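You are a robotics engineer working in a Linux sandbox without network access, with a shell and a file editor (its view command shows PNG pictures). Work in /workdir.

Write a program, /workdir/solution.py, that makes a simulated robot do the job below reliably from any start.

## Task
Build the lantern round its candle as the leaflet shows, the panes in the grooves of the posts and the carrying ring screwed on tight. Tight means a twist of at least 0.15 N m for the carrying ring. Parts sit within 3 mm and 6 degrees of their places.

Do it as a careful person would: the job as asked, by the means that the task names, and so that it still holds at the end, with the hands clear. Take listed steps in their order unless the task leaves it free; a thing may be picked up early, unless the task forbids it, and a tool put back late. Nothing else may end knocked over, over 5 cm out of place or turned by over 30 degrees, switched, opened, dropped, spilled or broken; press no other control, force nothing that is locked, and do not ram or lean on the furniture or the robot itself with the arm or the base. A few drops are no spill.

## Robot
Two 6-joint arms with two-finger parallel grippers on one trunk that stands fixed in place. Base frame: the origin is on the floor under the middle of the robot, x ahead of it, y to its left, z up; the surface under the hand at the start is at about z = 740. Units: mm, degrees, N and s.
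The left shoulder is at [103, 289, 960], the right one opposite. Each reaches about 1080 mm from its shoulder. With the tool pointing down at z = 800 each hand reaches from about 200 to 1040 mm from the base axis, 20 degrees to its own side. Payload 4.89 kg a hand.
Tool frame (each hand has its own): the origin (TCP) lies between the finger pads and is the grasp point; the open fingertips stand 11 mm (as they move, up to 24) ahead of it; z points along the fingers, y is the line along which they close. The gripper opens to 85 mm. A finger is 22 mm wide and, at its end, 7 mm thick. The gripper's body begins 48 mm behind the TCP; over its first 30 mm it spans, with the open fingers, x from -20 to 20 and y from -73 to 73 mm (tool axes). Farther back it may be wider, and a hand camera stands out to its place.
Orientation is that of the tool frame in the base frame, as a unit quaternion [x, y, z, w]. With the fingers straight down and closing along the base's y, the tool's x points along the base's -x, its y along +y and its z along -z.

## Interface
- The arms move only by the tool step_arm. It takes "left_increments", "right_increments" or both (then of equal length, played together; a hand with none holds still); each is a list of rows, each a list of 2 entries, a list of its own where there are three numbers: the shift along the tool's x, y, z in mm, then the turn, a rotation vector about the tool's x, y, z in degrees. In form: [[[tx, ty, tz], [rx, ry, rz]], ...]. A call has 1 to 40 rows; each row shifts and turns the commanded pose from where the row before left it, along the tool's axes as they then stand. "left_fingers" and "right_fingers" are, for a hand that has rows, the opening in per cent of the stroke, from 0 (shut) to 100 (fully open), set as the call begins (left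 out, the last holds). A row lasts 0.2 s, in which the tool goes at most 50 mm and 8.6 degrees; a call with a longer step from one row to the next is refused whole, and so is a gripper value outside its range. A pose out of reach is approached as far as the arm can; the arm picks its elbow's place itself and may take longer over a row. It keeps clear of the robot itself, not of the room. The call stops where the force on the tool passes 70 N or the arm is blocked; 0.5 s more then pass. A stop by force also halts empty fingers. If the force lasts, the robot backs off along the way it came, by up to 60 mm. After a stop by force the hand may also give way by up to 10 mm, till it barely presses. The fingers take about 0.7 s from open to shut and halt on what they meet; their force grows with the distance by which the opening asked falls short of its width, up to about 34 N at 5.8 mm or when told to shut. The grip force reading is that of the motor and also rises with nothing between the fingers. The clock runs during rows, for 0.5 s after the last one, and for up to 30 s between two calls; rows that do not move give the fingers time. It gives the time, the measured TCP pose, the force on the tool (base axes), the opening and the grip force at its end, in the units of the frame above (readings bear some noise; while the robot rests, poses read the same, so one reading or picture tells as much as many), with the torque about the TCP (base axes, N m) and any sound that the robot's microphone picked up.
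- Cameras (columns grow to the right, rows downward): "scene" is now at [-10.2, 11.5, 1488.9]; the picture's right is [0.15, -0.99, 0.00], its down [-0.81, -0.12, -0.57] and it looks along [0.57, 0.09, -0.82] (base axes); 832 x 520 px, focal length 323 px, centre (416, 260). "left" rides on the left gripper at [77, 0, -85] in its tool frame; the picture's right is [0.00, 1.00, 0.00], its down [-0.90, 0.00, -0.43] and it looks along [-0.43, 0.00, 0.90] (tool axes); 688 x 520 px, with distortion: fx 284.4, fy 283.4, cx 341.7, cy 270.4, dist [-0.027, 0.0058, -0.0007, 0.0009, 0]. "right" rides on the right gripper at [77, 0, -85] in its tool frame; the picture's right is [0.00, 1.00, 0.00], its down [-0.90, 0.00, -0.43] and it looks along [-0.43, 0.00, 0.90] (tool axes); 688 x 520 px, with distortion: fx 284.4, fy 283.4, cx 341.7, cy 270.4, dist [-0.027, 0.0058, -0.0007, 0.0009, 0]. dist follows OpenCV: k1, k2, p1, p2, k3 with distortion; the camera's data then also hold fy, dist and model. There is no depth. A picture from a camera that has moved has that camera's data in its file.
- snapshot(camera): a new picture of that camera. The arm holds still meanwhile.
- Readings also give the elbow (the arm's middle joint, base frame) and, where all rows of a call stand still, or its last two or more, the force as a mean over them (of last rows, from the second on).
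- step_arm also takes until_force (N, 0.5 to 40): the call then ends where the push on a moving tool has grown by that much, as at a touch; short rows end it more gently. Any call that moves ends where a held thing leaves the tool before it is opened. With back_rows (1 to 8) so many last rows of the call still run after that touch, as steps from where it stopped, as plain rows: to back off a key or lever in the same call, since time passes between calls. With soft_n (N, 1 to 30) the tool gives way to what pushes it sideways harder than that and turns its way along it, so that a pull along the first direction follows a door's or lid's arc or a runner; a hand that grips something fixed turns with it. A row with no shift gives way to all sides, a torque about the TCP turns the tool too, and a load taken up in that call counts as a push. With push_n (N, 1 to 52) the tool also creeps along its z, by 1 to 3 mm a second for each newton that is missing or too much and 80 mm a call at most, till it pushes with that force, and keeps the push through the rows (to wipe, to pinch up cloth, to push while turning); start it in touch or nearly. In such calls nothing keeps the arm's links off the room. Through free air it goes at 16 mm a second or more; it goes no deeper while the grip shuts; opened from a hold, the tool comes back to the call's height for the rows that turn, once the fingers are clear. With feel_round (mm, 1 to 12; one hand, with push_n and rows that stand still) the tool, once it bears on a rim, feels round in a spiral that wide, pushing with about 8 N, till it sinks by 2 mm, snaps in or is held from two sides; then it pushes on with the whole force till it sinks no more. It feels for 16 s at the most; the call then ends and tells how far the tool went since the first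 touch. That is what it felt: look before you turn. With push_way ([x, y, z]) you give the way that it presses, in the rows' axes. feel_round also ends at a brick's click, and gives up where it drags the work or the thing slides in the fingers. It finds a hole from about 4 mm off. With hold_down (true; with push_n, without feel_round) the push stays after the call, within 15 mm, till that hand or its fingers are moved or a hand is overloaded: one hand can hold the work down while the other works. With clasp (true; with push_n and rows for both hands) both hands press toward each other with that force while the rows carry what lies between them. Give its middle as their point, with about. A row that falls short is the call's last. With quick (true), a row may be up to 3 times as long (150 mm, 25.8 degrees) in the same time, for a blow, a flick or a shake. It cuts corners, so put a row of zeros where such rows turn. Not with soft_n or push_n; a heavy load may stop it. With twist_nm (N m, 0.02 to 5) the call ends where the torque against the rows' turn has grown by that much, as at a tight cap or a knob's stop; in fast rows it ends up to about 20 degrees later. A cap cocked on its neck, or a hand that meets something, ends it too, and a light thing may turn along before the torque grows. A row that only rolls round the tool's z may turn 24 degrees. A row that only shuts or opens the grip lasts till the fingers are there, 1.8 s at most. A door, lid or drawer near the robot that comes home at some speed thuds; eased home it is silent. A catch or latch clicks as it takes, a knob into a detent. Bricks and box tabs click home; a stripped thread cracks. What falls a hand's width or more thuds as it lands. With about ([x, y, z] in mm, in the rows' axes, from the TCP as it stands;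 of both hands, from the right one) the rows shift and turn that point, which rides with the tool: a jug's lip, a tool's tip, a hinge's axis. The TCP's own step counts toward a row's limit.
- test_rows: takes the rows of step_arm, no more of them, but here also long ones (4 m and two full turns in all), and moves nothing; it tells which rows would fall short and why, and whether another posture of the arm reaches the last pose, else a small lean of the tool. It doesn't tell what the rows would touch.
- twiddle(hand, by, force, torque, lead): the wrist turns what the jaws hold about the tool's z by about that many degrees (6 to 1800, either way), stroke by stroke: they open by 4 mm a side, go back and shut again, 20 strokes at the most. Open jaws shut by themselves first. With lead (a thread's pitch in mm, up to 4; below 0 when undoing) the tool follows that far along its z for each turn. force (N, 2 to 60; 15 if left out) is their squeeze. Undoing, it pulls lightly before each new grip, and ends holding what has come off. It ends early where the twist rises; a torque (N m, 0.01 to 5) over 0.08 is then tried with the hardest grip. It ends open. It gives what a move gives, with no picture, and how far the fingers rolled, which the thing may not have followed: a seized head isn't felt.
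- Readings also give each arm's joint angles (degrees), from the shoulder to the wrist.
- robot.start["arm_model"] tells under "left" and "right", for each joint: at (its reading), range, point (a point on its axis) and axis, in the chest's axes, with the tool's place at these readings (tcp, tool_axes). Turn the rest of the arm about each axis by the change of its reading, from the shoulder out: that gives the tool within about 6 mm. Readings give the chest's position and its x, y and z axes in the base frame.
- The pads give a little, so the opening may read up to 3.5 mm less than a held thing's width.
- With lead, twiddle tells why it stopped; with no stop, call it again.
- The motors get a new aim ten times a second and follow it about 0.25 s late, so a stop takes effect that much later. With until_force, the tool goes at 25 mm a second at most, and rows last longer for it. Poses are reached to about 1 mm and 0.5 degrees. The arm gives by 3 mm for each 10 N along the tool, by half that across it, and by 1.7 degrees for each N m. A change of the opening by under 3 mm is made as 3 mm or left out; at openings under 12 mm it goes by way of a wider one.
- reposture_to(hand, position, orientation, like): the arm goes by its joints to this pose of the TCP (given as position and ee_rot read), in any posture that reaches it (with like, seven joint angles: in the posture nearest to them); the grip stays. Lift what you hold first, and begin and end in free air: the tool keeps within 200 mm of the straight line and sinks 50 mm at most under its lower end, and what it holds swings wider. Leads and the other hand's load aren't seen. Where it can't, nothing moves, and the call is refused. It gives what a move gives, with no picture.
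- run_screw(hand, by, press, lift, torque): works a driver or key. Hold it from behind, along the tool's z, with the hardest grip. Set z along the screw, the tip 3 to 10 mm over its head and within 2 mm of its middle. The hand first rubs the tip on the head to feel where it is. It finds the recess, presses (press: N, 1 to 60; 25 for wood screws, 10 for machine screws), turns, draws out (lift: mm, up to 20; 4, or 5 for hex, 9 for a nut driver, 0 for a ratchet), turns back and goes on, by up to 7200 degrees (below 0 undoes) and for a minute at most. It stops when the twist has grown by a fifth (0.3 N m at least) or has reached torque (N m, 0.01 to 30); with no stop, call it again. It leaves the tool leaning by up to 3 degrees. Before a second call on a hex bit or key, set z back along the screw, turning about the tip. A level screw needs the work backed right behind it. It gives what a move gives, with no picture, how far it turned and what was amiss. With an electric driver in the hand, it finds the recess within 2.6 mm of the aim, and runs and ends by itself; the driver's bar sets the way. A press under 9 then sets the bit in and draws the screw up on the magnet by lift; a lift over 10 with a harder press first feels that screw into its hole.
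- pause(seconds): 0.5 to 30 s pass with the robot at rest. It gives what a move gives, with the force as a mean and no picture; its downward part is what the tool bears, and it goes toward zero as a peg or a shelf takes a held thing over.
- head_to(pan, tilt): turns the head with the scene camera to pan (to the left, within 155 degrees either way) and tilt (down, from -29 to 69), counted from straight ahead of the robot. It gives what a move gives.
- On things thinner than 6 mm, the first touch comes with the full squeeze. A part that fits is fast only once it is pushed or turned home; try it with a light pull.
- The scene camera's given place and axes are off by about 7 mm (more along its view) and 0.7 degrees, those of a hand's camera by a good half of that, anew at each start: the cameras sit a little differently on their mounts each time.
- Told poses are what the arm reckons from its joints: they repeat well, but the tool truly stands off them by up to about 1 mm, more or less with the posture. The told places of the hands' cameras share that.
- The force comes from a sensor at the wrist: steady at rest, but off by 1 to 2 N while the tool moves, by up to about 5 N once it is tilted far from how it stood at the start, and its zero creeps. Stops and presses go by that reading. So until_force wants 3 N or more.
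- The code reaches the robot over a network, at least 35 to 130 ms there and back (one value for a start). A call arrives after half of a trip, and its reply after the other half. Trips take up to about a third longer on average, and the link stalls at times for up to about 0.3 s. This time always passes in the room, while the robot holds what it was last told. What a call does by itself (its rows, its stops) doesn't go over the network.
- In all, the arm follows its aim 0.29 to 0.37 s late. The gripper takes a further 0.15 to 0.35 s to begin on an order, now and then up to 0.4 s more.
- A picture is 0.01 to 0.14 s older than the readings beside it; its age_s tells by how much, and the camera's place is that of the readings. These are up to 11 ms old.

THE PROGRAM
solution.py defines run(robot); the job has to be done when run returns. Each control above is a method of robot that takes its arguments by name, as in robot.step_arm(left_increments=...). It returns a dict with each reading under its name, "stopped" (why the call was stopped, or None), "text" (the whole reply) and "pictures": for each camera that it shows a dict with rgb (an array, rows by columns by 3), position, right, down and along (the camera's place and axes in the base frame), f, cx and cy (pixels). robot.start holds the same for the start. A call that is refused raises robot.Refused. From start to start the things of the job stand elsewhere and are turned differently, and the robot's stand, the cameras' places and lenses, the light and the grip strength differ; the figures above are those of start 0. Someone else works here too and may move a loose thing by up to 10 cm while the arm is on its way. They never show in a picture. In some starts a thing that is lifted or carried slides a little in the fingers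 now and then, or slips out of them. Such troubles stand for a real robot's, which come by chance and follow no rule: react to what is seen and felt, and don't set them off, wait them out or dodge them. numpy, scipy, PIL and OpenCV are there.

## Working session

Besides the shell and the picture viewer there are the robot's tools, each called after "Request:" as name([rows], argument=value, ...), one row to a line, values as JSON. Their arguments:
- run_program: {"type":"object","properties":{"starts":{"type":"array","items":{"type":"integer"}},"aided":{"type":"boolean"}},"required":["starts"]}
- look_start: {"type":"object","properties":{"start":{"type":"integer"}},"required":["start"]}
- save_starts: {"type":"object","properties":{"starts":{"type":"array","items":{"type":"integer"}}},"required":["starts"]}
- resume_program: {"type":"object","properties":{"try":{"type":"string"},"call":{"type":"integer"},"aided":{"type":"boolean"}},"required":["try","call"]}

Start 0 reads:
time_s: 0.0
left_position: [546.9, 436.3, 1058.5]
left_ee_rot: [0.001, 1.0, 0.0, 0.0]
left_wrist_force: [0.0, 0.0, 0.0]
left_moment: [0.0, 0.0, 0.0]
left_opening: 85.0
left_grip_force: 0.1
left_joint angles: [-17.9, -2.0, 0.0, 104.4, 102.4, 90.0, -18.0]
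left_elbow: [48.9, 409.0, 1385.2]
right_position: [555.3, -75.2, 1102.7]
right_ee_rot: [0.001, 1.0, 0.001, 0.001]
right_wrist_force: [0.0, 0.0, 0.0]
right_moment: [0.0, 0.0, 0.0]
right_opening: 85.0
right_grip_force: 0.1
right_joint angles: [22.0, 13.2, 0.0, 81.0, 94.4, 89.9, 22.1]
right_elbow: [147.0, -377.1, 1374.1]
chest position: [0.0, 0.1, 960.0]
chest axes: [[1.0, -0.0004, 0.0], [0.0004, 1.0, 0.0], [0.0, 0.0, 1.0]]
head pan, tilt: [8.6, 55.0]
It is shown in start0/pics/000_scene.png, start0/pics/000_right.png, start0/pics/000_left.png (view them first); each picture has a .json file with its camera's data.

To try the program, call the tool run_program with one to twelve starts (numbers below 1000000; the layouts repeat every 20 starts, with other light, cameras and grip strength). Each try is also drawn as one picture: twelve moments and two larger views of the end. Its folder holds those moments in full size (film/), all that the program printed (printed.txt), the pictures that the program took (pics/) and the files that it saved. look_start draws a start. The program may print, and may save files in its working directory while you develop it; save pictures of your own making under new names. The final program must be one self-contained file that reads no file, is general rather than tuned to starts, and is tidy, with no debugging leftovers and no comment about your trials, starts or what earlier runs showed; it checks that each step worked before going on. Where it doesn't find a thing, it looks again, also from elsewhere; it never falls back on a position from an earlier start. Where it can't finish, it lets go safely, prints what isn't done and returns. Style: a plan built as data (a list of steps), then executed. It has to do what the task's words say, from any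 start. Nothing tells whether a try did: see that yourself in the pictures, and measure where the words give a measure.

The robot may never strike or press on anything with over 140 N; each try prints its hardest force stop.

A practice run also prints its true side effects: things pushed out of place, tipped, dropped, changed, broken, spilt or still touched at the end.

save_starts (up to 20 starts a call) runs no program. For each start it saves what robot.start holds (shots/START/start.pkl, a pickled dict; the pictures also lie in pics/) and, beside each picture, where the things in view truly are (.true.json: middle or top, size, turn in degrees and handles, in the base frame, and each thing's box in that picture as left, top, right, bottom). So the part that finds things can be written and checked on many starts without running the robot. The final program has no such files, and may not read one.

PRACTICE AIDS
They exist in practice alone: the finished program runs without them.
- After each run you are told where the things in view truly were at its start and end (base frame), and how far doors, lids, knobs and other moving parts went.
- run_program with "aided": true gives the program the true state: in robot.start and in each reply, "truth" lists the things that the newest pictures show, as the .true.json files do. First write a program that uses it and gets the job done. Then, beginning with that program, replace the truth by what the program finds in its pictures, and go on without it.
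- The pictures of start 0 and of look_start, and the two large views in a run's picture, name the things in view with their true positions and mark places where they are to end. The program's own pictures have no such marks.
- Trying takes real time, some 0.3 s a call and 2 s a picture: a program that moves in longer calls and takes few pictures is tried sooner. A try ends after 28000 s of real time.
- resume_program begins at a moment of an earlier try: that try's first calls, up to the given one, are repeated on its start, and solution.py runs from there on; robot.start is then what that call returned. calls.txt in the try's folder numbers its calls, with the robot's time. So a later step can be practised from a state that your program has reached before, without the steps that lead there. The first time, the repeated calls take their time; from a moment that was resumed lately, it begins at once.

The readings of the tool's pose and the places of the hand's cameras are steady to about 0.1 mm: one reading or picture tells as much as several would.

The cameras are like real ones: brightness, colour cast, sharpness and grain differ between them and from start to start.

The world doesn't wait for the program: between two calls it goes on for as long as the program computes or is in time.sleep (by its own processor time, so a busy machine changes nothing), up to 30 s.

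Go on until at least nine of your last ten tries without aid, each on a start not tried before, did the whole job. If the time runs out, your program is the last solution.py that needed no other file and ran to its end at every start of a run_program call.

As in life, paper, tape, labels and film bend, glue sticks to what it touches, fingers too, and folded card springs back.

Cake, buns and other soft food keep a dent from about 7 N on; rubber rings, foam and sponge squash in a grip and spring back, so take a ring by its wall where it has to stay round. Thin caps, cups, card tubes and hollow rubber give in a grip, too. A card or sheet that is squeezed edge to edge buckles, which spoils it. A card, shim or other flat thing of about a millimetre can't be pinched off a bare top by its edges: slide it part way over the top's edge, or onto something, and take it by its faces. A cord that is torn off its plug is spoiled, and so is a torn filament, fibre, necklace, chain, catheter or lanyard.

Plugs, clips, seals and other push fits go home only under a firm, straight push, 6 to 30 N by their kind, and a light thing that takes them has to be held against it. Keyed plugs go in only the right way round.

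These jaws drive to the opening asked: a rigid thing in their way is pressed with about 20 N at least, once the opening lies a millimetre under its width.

```bash
cd /workdir; ls -laR . | head -50; nproc; free -g; python3 -c "import numpy, scipy, cv2, PIL; print(numpy.__version__, scipy.__version__, cv2.__version__, PIL.__version__)"; python3 --version; pip list 2>/dev/null
```

```text
.:
total 16
drwxr-xr-x  4 agent agent 4096 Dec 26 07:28 .
drwxr-xr-x 22 root  root  4096 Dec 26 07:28 ..
drwxr-xr-x  2 agent agent 4096 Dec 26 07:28 pics
drwxr-xr-x  3 agent agent 4096 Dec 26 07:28 start0

./pics:
total 8
drwxr-xr-x 2 agent agent 4096 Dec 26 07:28 .
drwxr-xr-x 4 agent agent 4096 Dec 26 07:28 ..

./start0:
total 12
drwxr-xr-x 3 agent agent 4096 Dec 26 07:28 .
drwxr-xr-x 4 agent agent 4096 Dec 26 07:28 ..
drwxr-xr-x 2 agent agent 4096 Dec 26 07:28 pics

./start0/pics:
total 1628
drwxr-xr-x 2 agent agent   4096 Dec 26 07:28 .
drwxr-xr-x 3 agent agent   4096 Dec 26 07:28 ..
-rw-r--r-- 1 agent agent    273 Jan  1  1970 000_left.json
-rw-r--r-- 1 agent agent 484254 Jan  1  1970 000_left.png
-rw-r--r-- 1 agent agent    266 Jan  1  1970 000_right.json
-rw-r--r-- 1 agent agent 488074 Jan  1  1970 000_right.png
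-rw-r--r-- 1 agent agent    195 Jan  1  1970 000_scene.json
-rw-r--r-- 1 agent agent 664968 Jan  1  1970 000_scene.png
2
               total        used        free      shared  buff/cache   available
Mem:               3           0           3           0           0           3
Swap:              0           0           0
2.3.5 1.16.1 4.12.0 12.3.0
Python 3.13.15
```

View /workdir/start0/pics/000_scene.png

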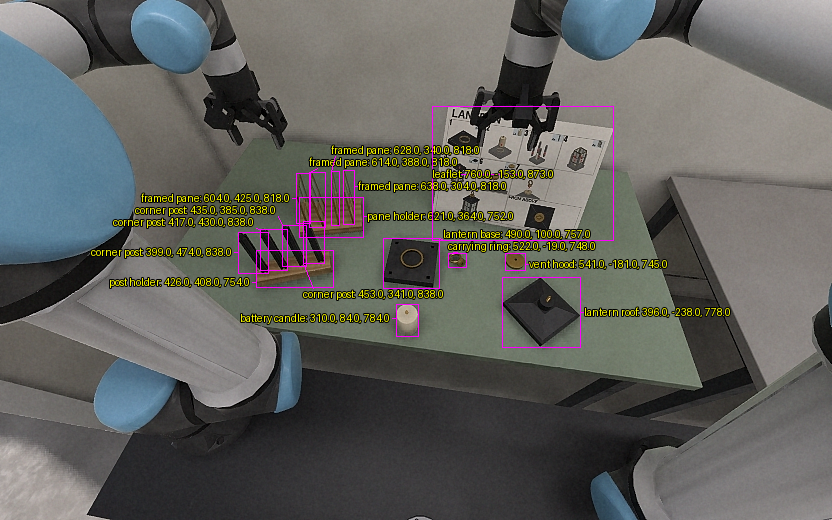

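View /workdir/start0/pics/000_right.png

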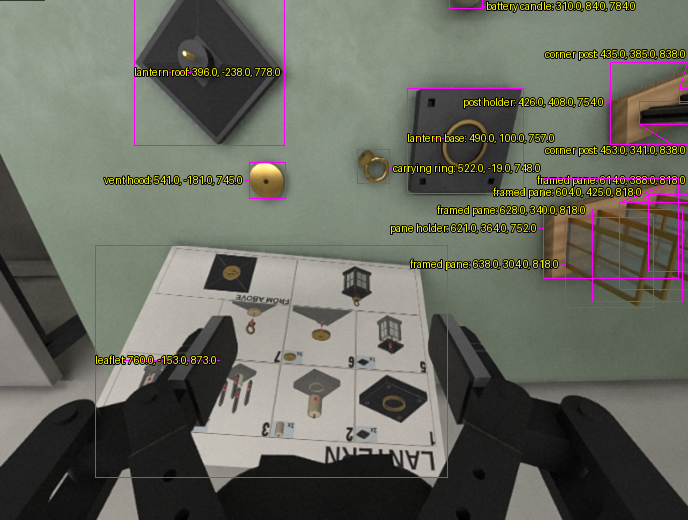

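View /workdir/start0/pics/000_left.png

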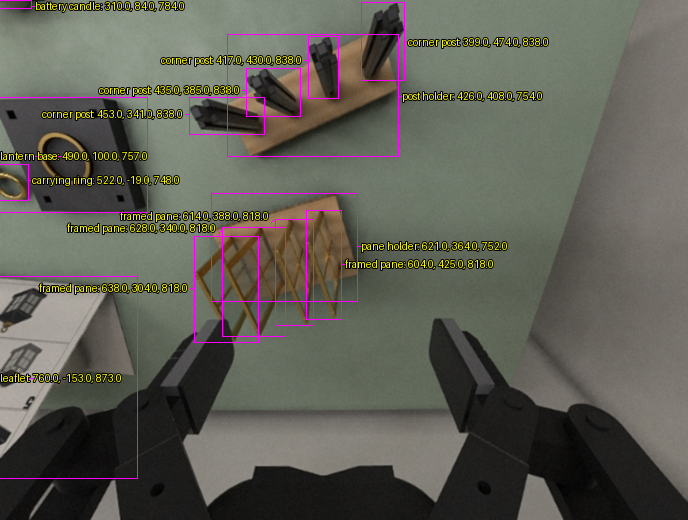

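Request:
save_starts(starts=[0,1,2,3,4,5,6,7,8,9,10,11,12,13,14,15,16,17,18,19])

```text
shots/0: start.pkl, pics/000_scene.true.json, pics/000_right.true.json, pics/000_left.true.json
shots/1: start.pkl, pics/000_scene.true.json, pics/000_right.true.json, pics/000_left.true.json
shots/2: start.pkl, pics/000_scene.true.json, pics/000_right.true.json, pics/000_left.true.json
shots/3: start.pkl, pics/000_scene.true.json, pics/000_right.true.json, pics/000_left.true.json
shots/4: start.pkl, pics/000_scene.true.json, pics/000_right.true.json, pics/000_left.true.json
shots/5: start.pkl, pics/000_scene.true.json, pics/000_right.true.json, pics/000_left.true.json
shots/6: start.pkl, pics/000_scene.true.json, pics/000_right.true.json, pics/000_left.true.json
shots/7: start.pkl, pics/000_scene.true.json, pics/000_right.true.json, pics/000_left.true.json
shots/8: start.pkl, pics/000_scene.true.json, pics/000_right.true.json, pics/000_left.true.json
shots/9: start.pkl, pics/000_scene.true.json, pics/000_right.true.json, pics/000_left.true.json
shots/10: start.pkl, pics/000_scene.true.json, pics/000_right.true.json, pics/000_left.true.json
shots/11: start.pkl, pics/000_scene.true.json, pics/000_right.true.json, pics/000_left.true.json
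shots/12: start.pkl, pics/000_scene.true.json, pics/000_right.true.json, pics/000_left.true.json
shots/13: start.pkl, pics/000_scene.true.json, pics/000_right.true.json, pics/000_left.true.json
shots/14: start.pkl, pics/000_scene.true.json, pics/000_right.true.json, pics/000_left.true.json
shots/15: start.pkl, pics/000_scene.true.json, pics/000_right.true.json, pics/000_left.true.json
shots/16: start.pkl, pics/000_scene.true.json, pics/000_right.true.json, pics/000_left.true.json
shots/17: start.pkl, pics/000_scene.true.json, pics/000_right.true.json, pics/000_left.true.json
shots/18: start.pkl, pics/000_scene.true.json, pics/000_right.true.json, pics/000_left.true.json
shots/19: start.pkl, pics/000_scene.true.json, pics/000_right.true.json, pics/000_left.true.json
```

```bash
cd /workdir; cat start0/pics/*.json; ls -R shots | head -40
```

```text
{"position": [471.2, 437.0, 1143.0], "right": [0.0025, 1.0, -0.0004], "down": [0.9029, -0.0021, 0.4299], "along": [0.4298, -0.0015, -0.9029], "f": 284.4, "cx": 341.7, "cy": 270.4, "fy": 283.4, "dist": [-0.027, 0.0058, -0.0007, 0.0009, 0], "model": "radial", "age_s": 0.095}{"position": [478.7, -74.7, 1188.8], "right": [0.0022, 1.0, 0.0011], "down": [0.902, -0.0026, 0.4316], "along": [0.4316, 0.0, -0.902], "f": 284.4, "cx": 341.7, "cy": 270.4, "fy": 283.4, "dist": [-0.027, 0.0058, -0.0007, 0.0009, 0], "model": "radial", "age_s": 0.113}{"position": [-10.2, 11.5, 1488.9], "right": [0.1495, -0.9888, 0.0], "down": [-0.8103, -0.1225, -0.5731], "along": [0.5667, 0.0857, -0.8195], "f": 323.1, "cx": 416.0, "cy": 260.0, "age_s": 0.096}shots:
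0
1
10
11
12
13
14
15
16
17
18
19
2
3
4
5
6
7
8
9

shots/0:
pics
start.pkl

shots/0/pics:
000_left.json
000_left.png
000_left.true.json
000_right.json
000_right.png
000_right.true.json
000_scene.json
000_scene.png
000_scene.true.json

shots/1:
pics
start.pkl
```

```bash
cd /workdir; cat shots/0/pics/000_scene.true.json; echo; python3 -c "
import pickle
d=pickle.load(open('shots/0/start.pkl','rb'))
for k,v in d.items():
    if k=='pictures':
        for c,p in v.items(): print(c,{kk:(vv if kk!='rgb' else vv.shape) for kk,vv in p.items()})
    else: print(k,':',v)
"
```

```text
{"time_s": 0.0, "things": [{"name": "battery candle", "centre": [310.0, 84.0, 784.0], "size": [50.0, 50.0, 89.0], "yaw": -82.0, "tilt": 0, "foot_top_z": [740.0, 829.0], "box": [396, 304, 418, 336]}, {"name": "corner post", "centre": [399.0, 474.0, 838.0], "size": [16.0, 16.0, 164.0], "yaw": -68.0, "tilt": 0, "foot_top_z": [756.0, 920.0], "box": [238, 232, 268, 273]}, {"name": "corner post", "centre": [417.0, 430.0, 838.0], "size": [16.0, 16.0, 164.0], "yaw": -68.0, "tilt": 0, "foot_top_z": [756.0, 920.0], "box": [260, 229, 287, 270]}, {"name": "corner post", "centre": [435.0, 385.0, 838.0], "size": [16.0, 16.0, 164.0], "yaw": -68.0, "tilt": 0, "foot_top_z": [756.0, 920.0], "box": [282, 225, 306, 266]}, {"name": "corner post", "centre": [453.0, 341.0, 838.0], "size": [16.0, 16.0, 164.0], "yaw": -68.0, "tilt": 0, "foot_top_z": [756.0, 920.0], "box": [303, 221, 324, 263]}, {"name": "framed pane", "centre": [604.0, 425.0, 818.0], "size": [90.0, 4.0, 139.0], "yaw": 16.0, "tilt": 3, "foot_top_z": [748.0, 887.0], "box": [296, 173, 310, 223]}, {"name": "framed pane", "centre": [614.0, 388.0, 818.0], "size": [90.0, 4.0, 139.0], "yaw": 16.0, "tilt": 3, "foot_top_z": [748.0, 887.0], "box": [309, 172, 325, 227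]}, {"name": "framed pane", "centre": [628.0, 340.0, 818.0], "size": [90.0, 4.0, 139.0], "yaw": 16.0, "tilt": 3, "foot_top_z": [748.0, 887.0], "box": [331, 171, 339, 225]}, {"name": "framed pane", "centre": [638.0, 304.0, 818.0], "size": [90.0, 4.0, 139.0], "yaw": 16.0, "tilt": 3, "foot_top_z": [748.0, 887.0], "box": [343, 170, 354, 224]}, {"name": "lantern roof", "centre": [396.0, -238.0, 778.0], "size": [132.0, 132.0, 77.0], "yaw": 132.0, "tilt": 0, "foot_top_z": [740.0, 817.0], "box": [502, 277, 580, 347]}, {"name": "vent hood", "centre": [541.0, -181.0, 745.0], "size": [52.0, 52.0, 11.0], "yaw": -30.0, "tilt": 0, "foot_top_z": [740.0, 751.0], "box": [505, 253, 525, 270]}, {"name": "carrying ring", "centre": [522.0, -19.0, 748.0], "size": [40.0, 23.0, 50.0], "yaw": 136.0, "tilt": 102, "foot_top_z": [731.0, 764.0], "box": [448, 253, 466, 267]}, {"name": "pane holder", "centre": [621.0, 364.0, 752.0], "size": [180.0, 120.0, 24.0], "yaw": -74.0, "tilt": 0, "foot_top_z": [740.0, 764.0], "box": [299, 197, 363, 237]}, {"name": "post holder", "centre": [426.0, 408.0, 754.0], "size": [190.0, 60.0, 28.0], "yaw": -68.0, "tilt": 0, "foot_top_z": [740.0, 768.0], "box": [256, 250, 333, 287]}, {"name": "leaflet", "centre": [760.0, -153.0, 873.0], "size": [420.0, 193.0, 265.0], "yaw": -96.0, "tilt": 0, "foot_top_z": [740.0, 1005.0], "box": [432, 106, 613, 240]}, {"name": "lantern base", "centre": [490.0, 100.0, 757.0], "size": [132.0, 132.0, 34.0], "yaw": -90.0, "tilt": 0, "foot_top_z": [740.0, 773.0], "box": [383, 238, 439, 288]}]}
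stopped : None
text : time_s: 0.0
left_position: [546.9, 436.3, 1058.5]
left_ee_rot: [0.001, 1.0, 0.0, 0.0]
left_wrist_force: [0.0, 0.0, 0.0]
left_moment: [0.0, 0.0, 0.0]
left_opening: 85.0
left_grip_force: 0.1
left_joint angles: [-17.9, -2.0, 0.0, 104.4, 102.4, 90.0, -18.0]
left_elbow: [48.9, 409.0, 1385.2]
right_position: [555.3, -75.2, 1102.7]
right_ee_rot: [0.001, 1.0, 0.001, 0.001]
right_wrist_force: [0.0, 0.0, 0.0]
right_moment: [0.0, 0.0, 0.0]
right_opening: 85.0
right_grip_force: 0.1
right_joint angles: [22.0, 13.2, 0.0, 81.0, 94.4, 89.9, 22.1]
right_elbow: [147.0, -377.1, 1374.1]
chest position: [0.0, 0.1, 960.0]
chest axes: [[1.0, -0.0004, 0.0], [0.0004, 1.0, 0.0], [0.0, 0.0, 1.0]]
head pan, tilt: [8.6, 55.0]
time_s : 0.0
left_position : [546.9, 436.3, 1058.5]
left_ee_rot : [0.001, 1.0, 0.0, 0.0]
left_wrist_force : [0.0, 0.0, 0.0]
left_moment : [0.0, 0.0, 0.0]
left_opening : 85.0
left_grip_force : 0.1
left_joint angles : [-17.9, -2.0, 0.0, 104.4, 102.4, 90.0, -18.0]
left_elbow : [48.9, 409.0, 1385.2]
right_position : [555.3, -75.2, 1102.7]
right_ee_rot : [0.001, 1.0, 0.001, 0.001]
right_wrist_force : [0.0, 0.0, 0.0]
right_moment : [0.0, 0.0, 0.0]
right_opening : 85.0
right_grip_force : 0.1
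right_joint angles : [22.0, 13.2, 0.0, 81.0, 94.4, 89.9, 22.1]
right_elbow : [147.0, -377.1, 1374.1]
chest position : [0.0, 0.1, 960.0]
chest axes : [[1.0, -0.0004, 0.0], [0.0004, 1.0, 0.0], [0.0, 0.0, 1.0]]
head pan, tilt : [8.6, 55.0]
scene {'position': array([ -10.2,   11.5, 1488.9]), 'right': array([ 0.1495, -0.9888,  0.    ]), 'down': array([-0.8103, -0.1225, -0.5731]), 'along': array([ 0.5667,  0.0857, -0.8195]), 'f': 323.1, 'cx': 416.0, 'cy': 260.0, 'age_s': 0.096, 'rgb': (520, 832, 3)}
right {'position': array([ 478.7,  -74.7, 1188.8]), 'right': array([0.0022, 1.    , 0.0011]), 'down': array([ 0.902 , -0.0026,  0.4316]), 'along': array([ 0.4316,  0.    , -0.902 ]), 'f': 284.4, 'cx': 341.7, 'cy': 270.4, 'fy': 283.4, 'dist': array([-0.027 ,  0.0058, -0.0007,  0.0009,  0.    ]), 'model': 'radial', 'age_s': 0.113, 'rgb': (520, 688, 3)}
left {'position': array([ 471.2,  437. , 1143. ]), 'right': array([ 2.5e-03,  1.0e+00, -4.0e-04]), 'down': array([ 0.9029, -0.0021,  0.4299]), 'along': array([ 0.4298, -0.0015, -0.9029]), 'f': 284.4, 'cx': 341.7, 'cy': 270.4, 'fy': 283.4, 'dist': array([-0.027 ,  0.0058, -0.0007,  0.0009,  0.    ]), 'model': 'radial', 'age_s': 0.095, 'rgb': (520, 688, 3)}
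arm_model : {'left': {'at': [-17.92, -1.96, 0.0, 104.38, 102.39, 90.0, -18.01], 'range': [[-170.0, 170.0], [-95.0, 112.0], [0.0, 0.0], [2.0, 164.0], [-66.0, 273.0], [-170.0, 170.0], [-175.0, 175.0]], 'point': [[60.0, 420.0, 0.0], [102.5, 288.7, 0.0], [102.5, 288.7, 0.0], [48.4, 408.9, 424.8], [412.6, 526.7, 340.4], [451.7, 405.9, 340.4], [546.8, 436.6, 240.4]], 'axis': [[0.0, 0.0, -1.0], [-0.3078, 0.9515, 0.0], [0.0, 0.0, 0.0], [-0.3078, 0.9515, 0.0], [0.3078, -0.9515, 0.0], [0.9515, 0.3078, -0.0005], [0.0005, 0.0001, 1.0]], 'slides': [False, False, False, False, False, False, False], 'tcp': [546.7, 436.6, 98.4], 'tool_axes': [[-1.0, 0.0015, 0.0005], [0.0015, 1.0, -0.0001], [-0.0005, -0.0001, -1.0]]}, 'right': {'at': [22.0, 13.22, 0.0, 81.04, 94.35, 89.94, 22.06], 'range': [[-170.0, 170.0], [-95.0, 112.0], [0.0, 0.0], [2.0, 164.0], [-66.0, 273.0], [-170.0, 170.0], [-175.0, 175.0]], 'point': [[60.0, -420.0, 0.0], [8.3, -292.1, 0.0], [8.3, -292.1, 0.0], [147.5, -377.1, 413.7], [510.0, -230.6, 384.6], [462.4, -112.9, 384.6], [555.2, -75.3, 284.8]], 'axis': [[0.0, 0.0, 1.0], [-0.3747, 0.9272, 0.0], [0.0, 0.0, 0.0], [-0.3747, 0.9272, 0.0], [0.3747, -0.9272, 0.0], [-0.9272, -0.3747, -0.0016], [0.0011, 0.0016, -1.0]], 'slides': [False, False, False, False, False, False, False], 'tcp': [555.4, -75.0, 142.7], 'tool_axes': [[-1.0, 0.001, -0.0011], [0.001, 1.0, 0.0016], [0.0011, 0.0016, -1.0]]}}
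```

View /workdir/shots/0/pics/000_scene.png

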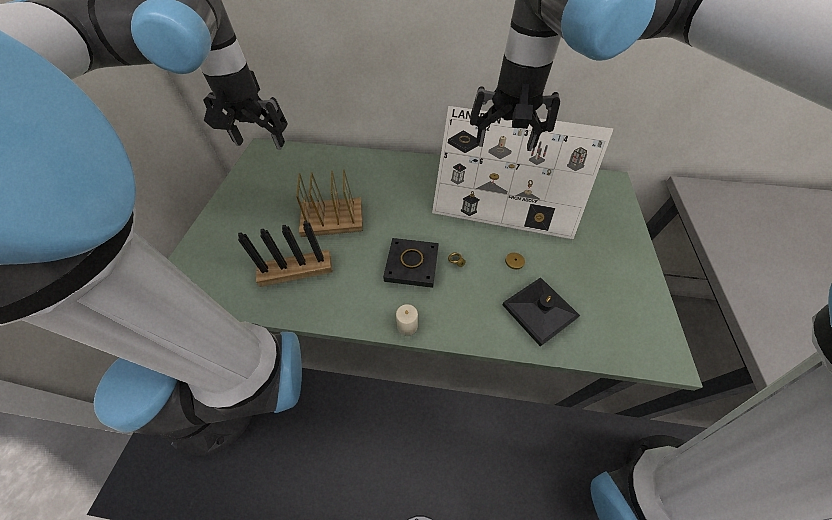

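```bash
cd /workdir; mkdir -p tmp; python3 -c "
import json,cv2,numpy as np
for g in range(2):
  ims=[]
  for s in range(10*g,10*g+10):
    im=cv2.imread(f'shots/{s}/pics/000_scene.png')[60:420,120:760].copy()
    cv2.putText(im,str(s),(5,25),0,1,(0,0,255),2); ims.append(im)
  ims+= [np.zeros_like(ims[0])]*2
  cv2.imwrite(f'tmp/m{g}.png',np.vstack([np.hstack(ims[i*3:i*3+3]) for i in range(4)]))
for s in range(20):
    d={}
    t=json.load(open(f'shots/{s}/pics/000_scene.true.json'))['things']
    print('--',s,len(t))
    seen=set()
    for x in t:
        if x['name'] in seen: continue
        seen.add(x['name'])
        print('  ',x['name'],[int(v) for v in x['centre']],[int(v) for v in x['size']],x['yaw'],x['tilt'],x['foot_top_z'])
"
```

```text
-- 0 16
   battery candle [310, 84, 784] [50, 50, 89] -82.0 0 [740.0, 829.0]
   corner post [399, 474, 838] [16, 16, 164] -68.0 0 [756.0, 920.0]
   framed pane [604, 425, 818] [90, 4, 139] 16.0 3 [748.0, 887.0]
   lantern roof [396, -238, 778] [132, 132, 77] 132.0 0 [740.0, 817.0]
   vent hood [541, -181, 745] [52, 52, 11] -30.0 0 [740.0, 751.0]
   carrying ring [522, -19, 748] [40, 23, 50] 136.0 102 [731.0, 764.0]
   pane holder [621, 364, 752] [180, 120, 24] -74.0 0 [740.0, 764.0]
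   post holder [426, 408, 754] [190, 60, 28] -68.0 0 [740.0, 768.0]
   leaflet [760, -153, 873] [420, 193, 265] -96.0 0 [740.0, 1005.0]
   lantern base [490, 100, 757] [132, 132, 34] -90.0 0 [740.0, 773.0]
-- 1 16
   battery candle [424, 113, 784] [50, 50, 89] 165.0 0 [740.0, 829.0]
   corner post [417, 347, 838] [16, 16, 164] -110.0 0 [756.0, 920.0]
   framed pane [559, 340, 818] [90, 4, 139] -8.0 3 [748.0, 887.0]
   lantern roof [523, -196, 778] [132, 132, 77] 163.0 0 [740.0, 817.0]
   vent hood [374, -108, 745] [52, 52, 11] -171.0 0 [740.0, 751.0]
   carrying ring [378, -261, 748] [40, 23, 50] 125.0 102 [731.0, 764.0]
   lantern base [540, 50, 757] [132, 132, 34] -90.0 0 [740.0, 773.0]
   pane holder [550, 278, 752] [180, 120, 24] -98.0 0 [740.0, 764.0]
   leaflet [810, -168, 873] [420, 193, 265] -98.0 0 [740.0, 1005.0]
   post holder [393, 279, 754] [190, 60, 28] -110.0 0 [740.0, 768.0]
-- 2 16
   battery candle [363, 15, 784] [50, 50, 89] -121.0 0 [740.0, 829.0]
   corner post [339, 296, 838] [16, 16, 164] -65.0 0 [756.0, 920.0]
   framed pane [581, 297, 818] [90, 4, 139] -17.0 3 [748.0, 887.0]
   lantern roof [417, -413, 778] [132, 132, 77] 92.0 0 [740.0, 817.0]
   vent hood [515, -228, 745] [52, 52, 11] 6.0 0 [740.0, 751.0]
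   carrying ring [390, -132, 748] [40, 23, 50] -81.0 102 [731.0, 764.0]
   pane holder [563, 237, 752] [180, 120, 24] -107.0 0 [740.0, 764.0]
   leaflet [754, -221, 873] [420, 193, 265] -109.0 0 [740.0, 1005.0]
   post holder [370, 230, 754] [190, 60, 28] -65.0 0 [740.0, 768.0]
   lantern base [490, 0, 757] [132, 132, 34] -90.0 0 [740.0, 773.0]
-- 3 16
   battery candle [703, -157, 784] [50, 50, 89] -94.0 0 [740.0, 829.0]
   corner post [457, 228, 838] [16, 16, 164] -77.0 0 [756.0, 920.0]
   framed pane [628, 234, 818] [90, 4, 139] -8.0 3 [748.0, 887.0]
   lantern roof [564, -493, 778] [132, 132, 77] 30.0 0 [740.0, 817.0]
   vent hood [421, -127, 745] [52, 52, 11] 133.0 0 [740.0, 751.0]
   carrying ring [456, -302, 748] [40, 23, 50] 54.0 102 [731.0, 764.0]
   pane holder [620, 172, 752] [180, 120, 24] -98.0 0 [740.0, 764.0]
   post holder [473, 158, 754] [190, 60, 28] -77.0 0 [740.0, 768.0]
   lantern base [590, -100, 757] [132, 132, 34] -90.0 0 [740.0, 773.0]
   leaflet [897, -408, 873] [420, 193, 265] -99.0 0 [740.0, 1005.0]
-- 4 16
   battery candle [432, -359, 784] [50, 50, 89] -48.0 0 [740.0, 829.0]
   corner post [403, 303, 838] [16, 16, 164] -76.0 0 [756.0, 920.0]
   framed pane [605, 395, 818] [90, 4, 139] -14.0 3 [748.0, 887.0]
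   lantern roof [609, -184, 778] [132, 132, 77] 170.0 0 [740.0, 817.0]
   vent hood [443, -232, 745] [52, 52, 11] 56.0 0 [740.0, 751.0]
   carrying ring [368, -39, 748] [40, 23, 50] 39.0 102 [731.0, 764.0]
   pane holder [589, 333, 752] [180, 120, 24] -104.0 0 [740.0, 764.0]
   post holder [421, 233, 754] [190, 60, 28] -76.0 0 [740.0, 768.0]
   leaflet [833, -190, 873] [420, 193, 265] -94.0 0 [740.0, 1005.0]
   lantern base [540, 50, 757] [132, 132, 34] -90.0 0 [740.0, 773.0]
-- 5 16
   battery candle [418, -136, 784] [50, 50, 89] -18.0 0 [740.0, 829.0]
   corner post [310, 227, 838] [16, 16, 164] -92.0 0 [756.0, 920.0]
   framed pane [603, 290, 818] [90, 4, 139] 14.0 3 [748.0, 887.0]
   lantern roof [474, -289, 778] [132, 132, 77] -80.0 0 [740.0, 817.0]
   vent hood [409, -438, 745] [52, 52, 11] 110.0 0 [740.0, 751.0]
   carrying ring [326, -330, 748] [40, 23, 50] 69.0 102 [731.0, 764.0]
   leaflet [735, -230, 873] [420, 193, 265] -109.0 0 [740.0, 1005.0]
   pane holder [618, 229, 752] [180, 120, 24] -76.0 0 [740.0, 764.0]
   lantern base [490, 0, 757] [132, 132, 34] -90.0 0 [740.0, 773.0]
   post holder [308, 155, 754] [190, 60, 28] -92.0 0 [740.0, 768.0]
-- 6 16
   battery candle [391, -201, 784] [50, 50, 89] -21.0 0 [740.0, 829.0]
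   corner post [403, 219, 838] [16, 16, 164] -91.0 0 [756.0, 920.0]
   framed pane [593, 269, 818] [90, 4, 139] 22.0 3 [748.0, 887.0]
   lantern roof [572, -286, 778] [132, 132, 77] -172.0 0 [740.0, 817.0]
   vent hood [375, -428, 745] [52, 52, 11] -127.0 0 [740.0, 751.0]
   carrying ring [416, -291, 748] [40, 23, 50] 9.0 102 [731.0, 764.0]
   pane holder [618, 211, 752] [180, 120, 24] -68.0 0 [740.0, 764.0]
   post holder [401, 147, 754] [190, 60, 28] -91.0 0 [740.0, 768.0]
   leaflet [809, -263, 873] [420, 193, 265] -101.0 0 [740.0, 1005.0]
   lantern base [490, -50, 757] [132, 132, 34] -90.0 0 [740.0, 773.0]
-- 7 15
   battery candle [522, -438, 784] [50, 50, 89] 114.0 0 [740.0, 829.0]
   corner post [458, 314, 838] [16, 16, 164] -100.0 0 [756.0, 920.0]
   framed pane [707, 330, 818] [90, 4, 139] -17.0 3 [748.0, 887.0]
   lantern roof [567, -234, 778] [132, 132, 77] -160.0 0 [740.0, 817.0]
   vent hood [422, 58, 745] [52, 52, 11] -59.0 0 [740.0, 751.0]
   carrying ring [424, -84, 748] [40, 23, 50] -138.0 102 [731.0, 764.0]
   post holder [445, 244, 754] [190, 60, 28] -100.0 0 [740.0, 768.0]
   pane holder [688, 270, 752] [180, 120, 24] -107.0 0 [740.0, 764.0]
   lantern base [590, 0, 757] [132, 132, 34] -90.0 0 [740.0, 773.0]
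-- 8 15
   battery candle [481, -201, 784] [50, 50, 89] -94.0 0 [740.0, 829.0]
   corner post [533, 380, 838] [16, 16, 164] -97.0 0 [756.0, 920.0]
   framed pane [678, 296, 818] [90, 4, 139] 38.0 3 [748.0, 887.0]
   lantern roof [672, -209, 778] [132, 132, 77] 28.0 0 [740.0, 817.0]
   vent hood [485, 38, 745] [52, 52, 11] -136.0 0 [740.0, 751.0]
   carrying ring [522, -53, 748] [40, 23, 50] -167.0 102 [731.0, 764.0]
   pane holder [716, 246, 752] [180, 120, 24] -52.0 0 [740.0, 764.0]
   post holder [525, 308, 754] [190, 60, 28] -97.0 0 [740.0, 768.0]
   lantern base [640, 50, 757] [132, 132, 34] -90.0 0 [740.0, 773.0]
-- 9 16
   battery candle [342, -4, 784] [50, 50, 89] 149.0 0 [740.0, 829.0]
   corner post [347, 331, 838] [16, 16, 164] -101.0 0 [756.0, 920.0]
   framed pane [482, 342, 818] [90, 4, 139] 13.0 3 [748.0, 887.0]
   lantern roof [501, -349, 778] [132, 132, 77] 137.0 0 [740.0, 817.0]
   vent hood [601, -172, 745] [52, 52, 11] -13.0 0 [740.0, 751.0]
   carrying ring [463, -203, 748] [40, 23, 50] 28.0 102 [731.0, 764.0]
   leaflet [795, -207, 873] [420, 193, 265] -102.0 0 [740.0, 1005.0]
   pane holder [496, 280, 752] [180, 120, 24] -77.0 0 [740.0, 764.0]
   lantern base [490, 0, 757] [132, 132, 34] -90.0 0 [740.0, 773.0]
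   post holder [333, 261, 754] [190, 60, 28] -101.0 0 [740.0, 768.0]
-- 10 16
   battery candle [338, -487, 784] [50, 50, 89] -93.0 0 [740.0, 829.0]
   corner post [433, 304, 838] [16, 16, 164] -110.0 0 [756.0, 920.0]
   framed pane [668, 226, 818] [90, 4, 139] -16.0 3 [748.0, 887.0]
   lantern roof [399, -244, 778] [132, 132, 77] -86.0 0 [740.0, 817.0]
   vent hood [466, -464, 745] [52, 52, 11] -23.0 0 [740.0, 751.0]
   carrying ring [327, 75, 748] [40, 23, 50] 105.0 102 [731.0, 764.0]
   pane holder [650, 165, 752] [180, 120, 24] -106.0 0 [740.0, 764.0]
   leaflet [793, -356, 873] [420, 193, 265] -110.0 0 [740.0, 1005.0]
   lantern base [490, -50, 757] [132, 132, 34] -90.0 0 [740.0, 773.0]
   post holder [409, 236, 754] [190, 60, 28] -110.0 0 [740.0, 768.0]
-- 11 16
   battery candle [393, -53, 784] [50, 50, 89] 96.0 0 [740.0, 829.0]
   corner post [407, 262, 838] [16, 16, 164] -91.0 0 [756.0, 920.0]
   framed pane [558, 242, 818] [90, 4, 139] -1.0 3 [748.0, 887.0]
   lantern roof [520, -162, 778] [132, 132, 77] -101.0 0 [740.0, 817.0]
   vent hood [478, -334, 745] [52, 52, 11] -159.0 0 [740.0, 751.0]
   carrying ring [381, -305, 748] [40, 23, 50] -73.0 102 [731.0, 764.0]
   pane holder [558, 179, 752] [180, 120, 24] -91.0 0 [740.0, 764.0]
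   leaflet [812, -182, 873] [420, 193, 265] -99.0 0 [740.0, 1005.0]
   lantern base [540, 0, 757] [132, 132, 34] -90.0 0 [740.0, 773.0]
   post holder [406, 190, 754] [190, 60, 28] -91.0 0 [740.0, 768.0]
-- 12 16
   battery candle [363, 42, 784] [50, 50, 89] 119.0 0 [740.0, 829.0]
   corner post [347, 286, 838] [16, 16, 164] -89.0 0 [756.0, 920.0]
   framed pane [558, 247, 818] [90, 4, 139] 25.0 3 [748.0, 887.0]
   lantern roof [463, -473, 778] [132, 132, 77] 62.0 0 [740.0, 817.0]
   vent hood [425, -170, 745] [52, 52, 11] -76.0 0 [740.0, 751.0]
   carrying ring [333, -136, 748] [40, 23, 50] -32.0 102 [731.0, 764.0]
   leaflet [742, -320, 873] [420, 193, 265] -107.0 0 [740.0, 1005.0]
   pane holder [584, 189, 752] [180, 120, 24] -65.0 0 [740.0, 764.0]
   lantern base [490, -50, 757] [132, 132, 34] -90.0 0 [740.0, 773.0]
   post holder [348, 214, 754] [190, 60, 28] -89.0 0 [740.0, 768.0]
-- 13 16
   battery candle [379, 60, 784] [50, 50, 89] 56.0 0 [740.0, 829.0]
   corner post [401, 403, 838] [16, 16, 164] -98.0 0 [756.0, 920.0]
   framed pane [617, 365, 818] [90, 4, 139] 34.0 3 [748.0, 887.0]
   lantern roof [508, -294, 778] [132, 132, 77] 18.0 0 [740.0, 817.0]
   vent hood [369, -44, 745] [52, 52, 11] -137.0 0 [740.0, 751.0]
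   carrying ring [552, -33, 748] [40, 23, 50] 78.0 102 [731.0, 764.0]
   pane holder [651, 312, 752] [180, 120, 24] -56.0 0 [740.0, 764.0]
   lantern base [540, 100, 757] [132, 132, 34] -90.0 0 [740.0, 773.0]
   post holder [391, 331, 754] [190, 60, 28] -98.0 0 [740.0, 768.0]
   leaflet [854, -188, 873] [420, 193, 265] -102.0 0 [740.0, 1005.0]
-- 14 16
   battery candle [576, -80, 784] [50, 50, 89] -49.0 0 [740.0, 829.0]
   corner post [356, 298, 838] [16, 16, 164] -90.0 0 [756.0, 920.0]
   framed pane [572, 384, 818] [90, 4, 139] -1.0 3 [748.0, 887.0]
   lantern roof [524, -209, 778] [132, 132, 77] 101.0 0 [740.0, 817.0]
   vent hood [355, -247, 745] [52, 52, 11] -144.0 0 [740.0, 751.0]
   carrying ring [457, -380, 748] [40, 23, 50] -99.0 102 [731.0, 764.0]
   pane holder [570, 321, 752] [180, 120, 24] -91.0 0 [740.0, 764.0]
   leaflet [789, -183, 873] [420, 193, 265] -106.0 0 [740.0, 1005.0]
   lantern base [540, 50, 757] [132, 132, 34] -90.0 0 [740.0, 773.0]
   post holder [357, 226, 754] [190, 60, 28] -90.0 0 [740.0, 768.0]
-- 15 16
   battery candle [577, -77, 784] [50, 50, 89] 99.0 0 [740.0, 829.0]
   corner post [453, 361, 838] [16, 16, 164] -86.0 0 [756.0, 920.0]
   framed pane [592, 398, 818] [90, 4, 139] 36.0 3 [748.0, 887.0]
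   lantern roof [509, -279, 778] [132, 132, 77] 42.0 0 [740.0, 817.0]
   vent hood [355, 189, 745] [52, 52, 11] -11.0 0 [740.0, 751.0]
   carrying ring [469, -17, 748] [40, 23, 50] -162.0 102 [731.0, 764.0]
   leaflet [790, -155, 873] [420, 193, 265] -99.0 0 [740.0, 1005.0]
   lantern base [490, 100, 757] [132, 132, 34] -90.0 0 [740.0, 773.0]
   pane holder [629, 347, 752] [180, 120, 24] -54.0 0 [740.0, 764.0]
   post holder [458, 289, 754] [190, 60, 28] -86.0 0 [740.0, 768.0]
-- 16 16
   battery candle [462, -63, 784] [50, 50, 89] -8.0 0 [740.0, 829.0]
   corner post [501, 395, 838] [16, 16, 164] -102.0 0 [756.0, 920.0]
   framed pane [738, 399, 818] [90, 4, 139] -27.0 3 [748.0, 887.0]
   lantern roof [604, -220, 778] [132, 132, 77] 7.0 0 [740.0, 817.0]
   vent hood [575, -88, 745] [52, 52, 11] -100.0 0 [740.0, 751.0]
   carrying ring [674, -75, 748] [40, 23, 50] -54.0 102 [731.0, 764.0]
   post holder [485, 324, 754] [190, 60, 28] -102.0 0 [740.0, 768.0]
   pane holder [709, 343, 752] [180, 120, 24] -117.0 0 [740.0, 764.0]
   leaflet [869, -296, 873] [420, 193, 265] -102.0 0 [740.0, 1005.0]
   lantern base [640, 50, 757] [132, 132, 34] -90.0 0 [740.0, 773.0]
-- 17 16
   battery candle [433, -114, 784] [50, 50, 89] 2.0 0 [740.0, 829.0]
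   corner post [458, 120, 838] [16, 16, 164] -96.0 0 [756.0, 920.0]
   framed pane [768, 152, 818] [90, 4, 139] -22.0 3 [748.0, 887.0]
   lantern roof [496, -406, 778] [132, 132, 77] -8.0 0 [740.0, 817.0]
   vent hood [626, -276, 745] [52, 52, 11] -139.0 0 [740.0, 751.0]
   carrying ring [404, -213, 748] [40, 23, 50] -58.0 102 [731.0, 764.0]
   leaflet [864, -420, 873] [420, 193, 265] -98.0 0 [740.0, 1005.0]
   post holder [451, 48, 754] [190, 60, 28] -96.0 0 [740.0, 768.0]
   lantern base [590, -100, 757] [132, 132, 34] -90.0 0 [740.0, 773.0]
   pane holder [744, 94, 752] [180, 120, 24] -112.0 0 [740.0, 764.0]
-- 18 15
   battery candle [464, 22, 784] [50, 50, 89] 127.0 0 [740.0, 829.0]
   corner post [487, 304, 838] [16, 16, 164] -93.0 0 [756.0, 920.0]
   framed pane [709, 259, 818] [90, 4, 139] 1.0 3 [748.0, 887.0]
   lantern roof [547, -222, 778] [132, 132, 77] -89.0 0 [740.0, 817.0]
   vent hood [388, -294, 745] [52, 52, 11] -138.0 0 [740.0, 751.0]
   carrying ring [502, -413, 748] [40, 23, 50] -94.0 102 [731.0, 764.0]
   post holder [483, 232, 754] [190, 60, 28] -93.0 0 [740.0, 768.0]
   pane holder [710, 196, 752] [180, 120, 24] -89.0 0 [740.0, 764.0]
   lantern base [590, -50, 757] [132, 132, 34] -90.0 0 [740.0, 773.0]
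-- 19 16
   battery candle [343, -199, 784] [50, 50, 89] -83.0 0 [740.0, 829.0]
   corner post [365, 376, 838] [16, 16, 164] -97.0 0 [756.0, 920.0]
   framed pane [569, 362, 818] [90, 4, 139] -36.0 3 [748.0, 887.0]
   lantern roof [547, -161, 778] [132, 132, 77] -52.0 0 [740.0, 817.0]
   vent hood [320, 39, 745] [52, 52, 11] -93.0 0 [740.0, 751.0]
   carrying ring [372, -113, 748] [40, 23, 50] -67.0 102 [731.0, 764.0]
   pane holder [532, 311, 752] [180, 120, 24] -126.0 0 [740.0, 764.0]
   lantern base [490, 50, 757] [132, 132, 34] -90.0 0 [740.0, 773.0]
   leaflet [801, -206, 873] [420, 193, 265] -99.0 0 [740.0, 1005.0]
   post holder [356, 305, 754] [190, 60, 28] -97.0 0 [740.0, 768.0]
```

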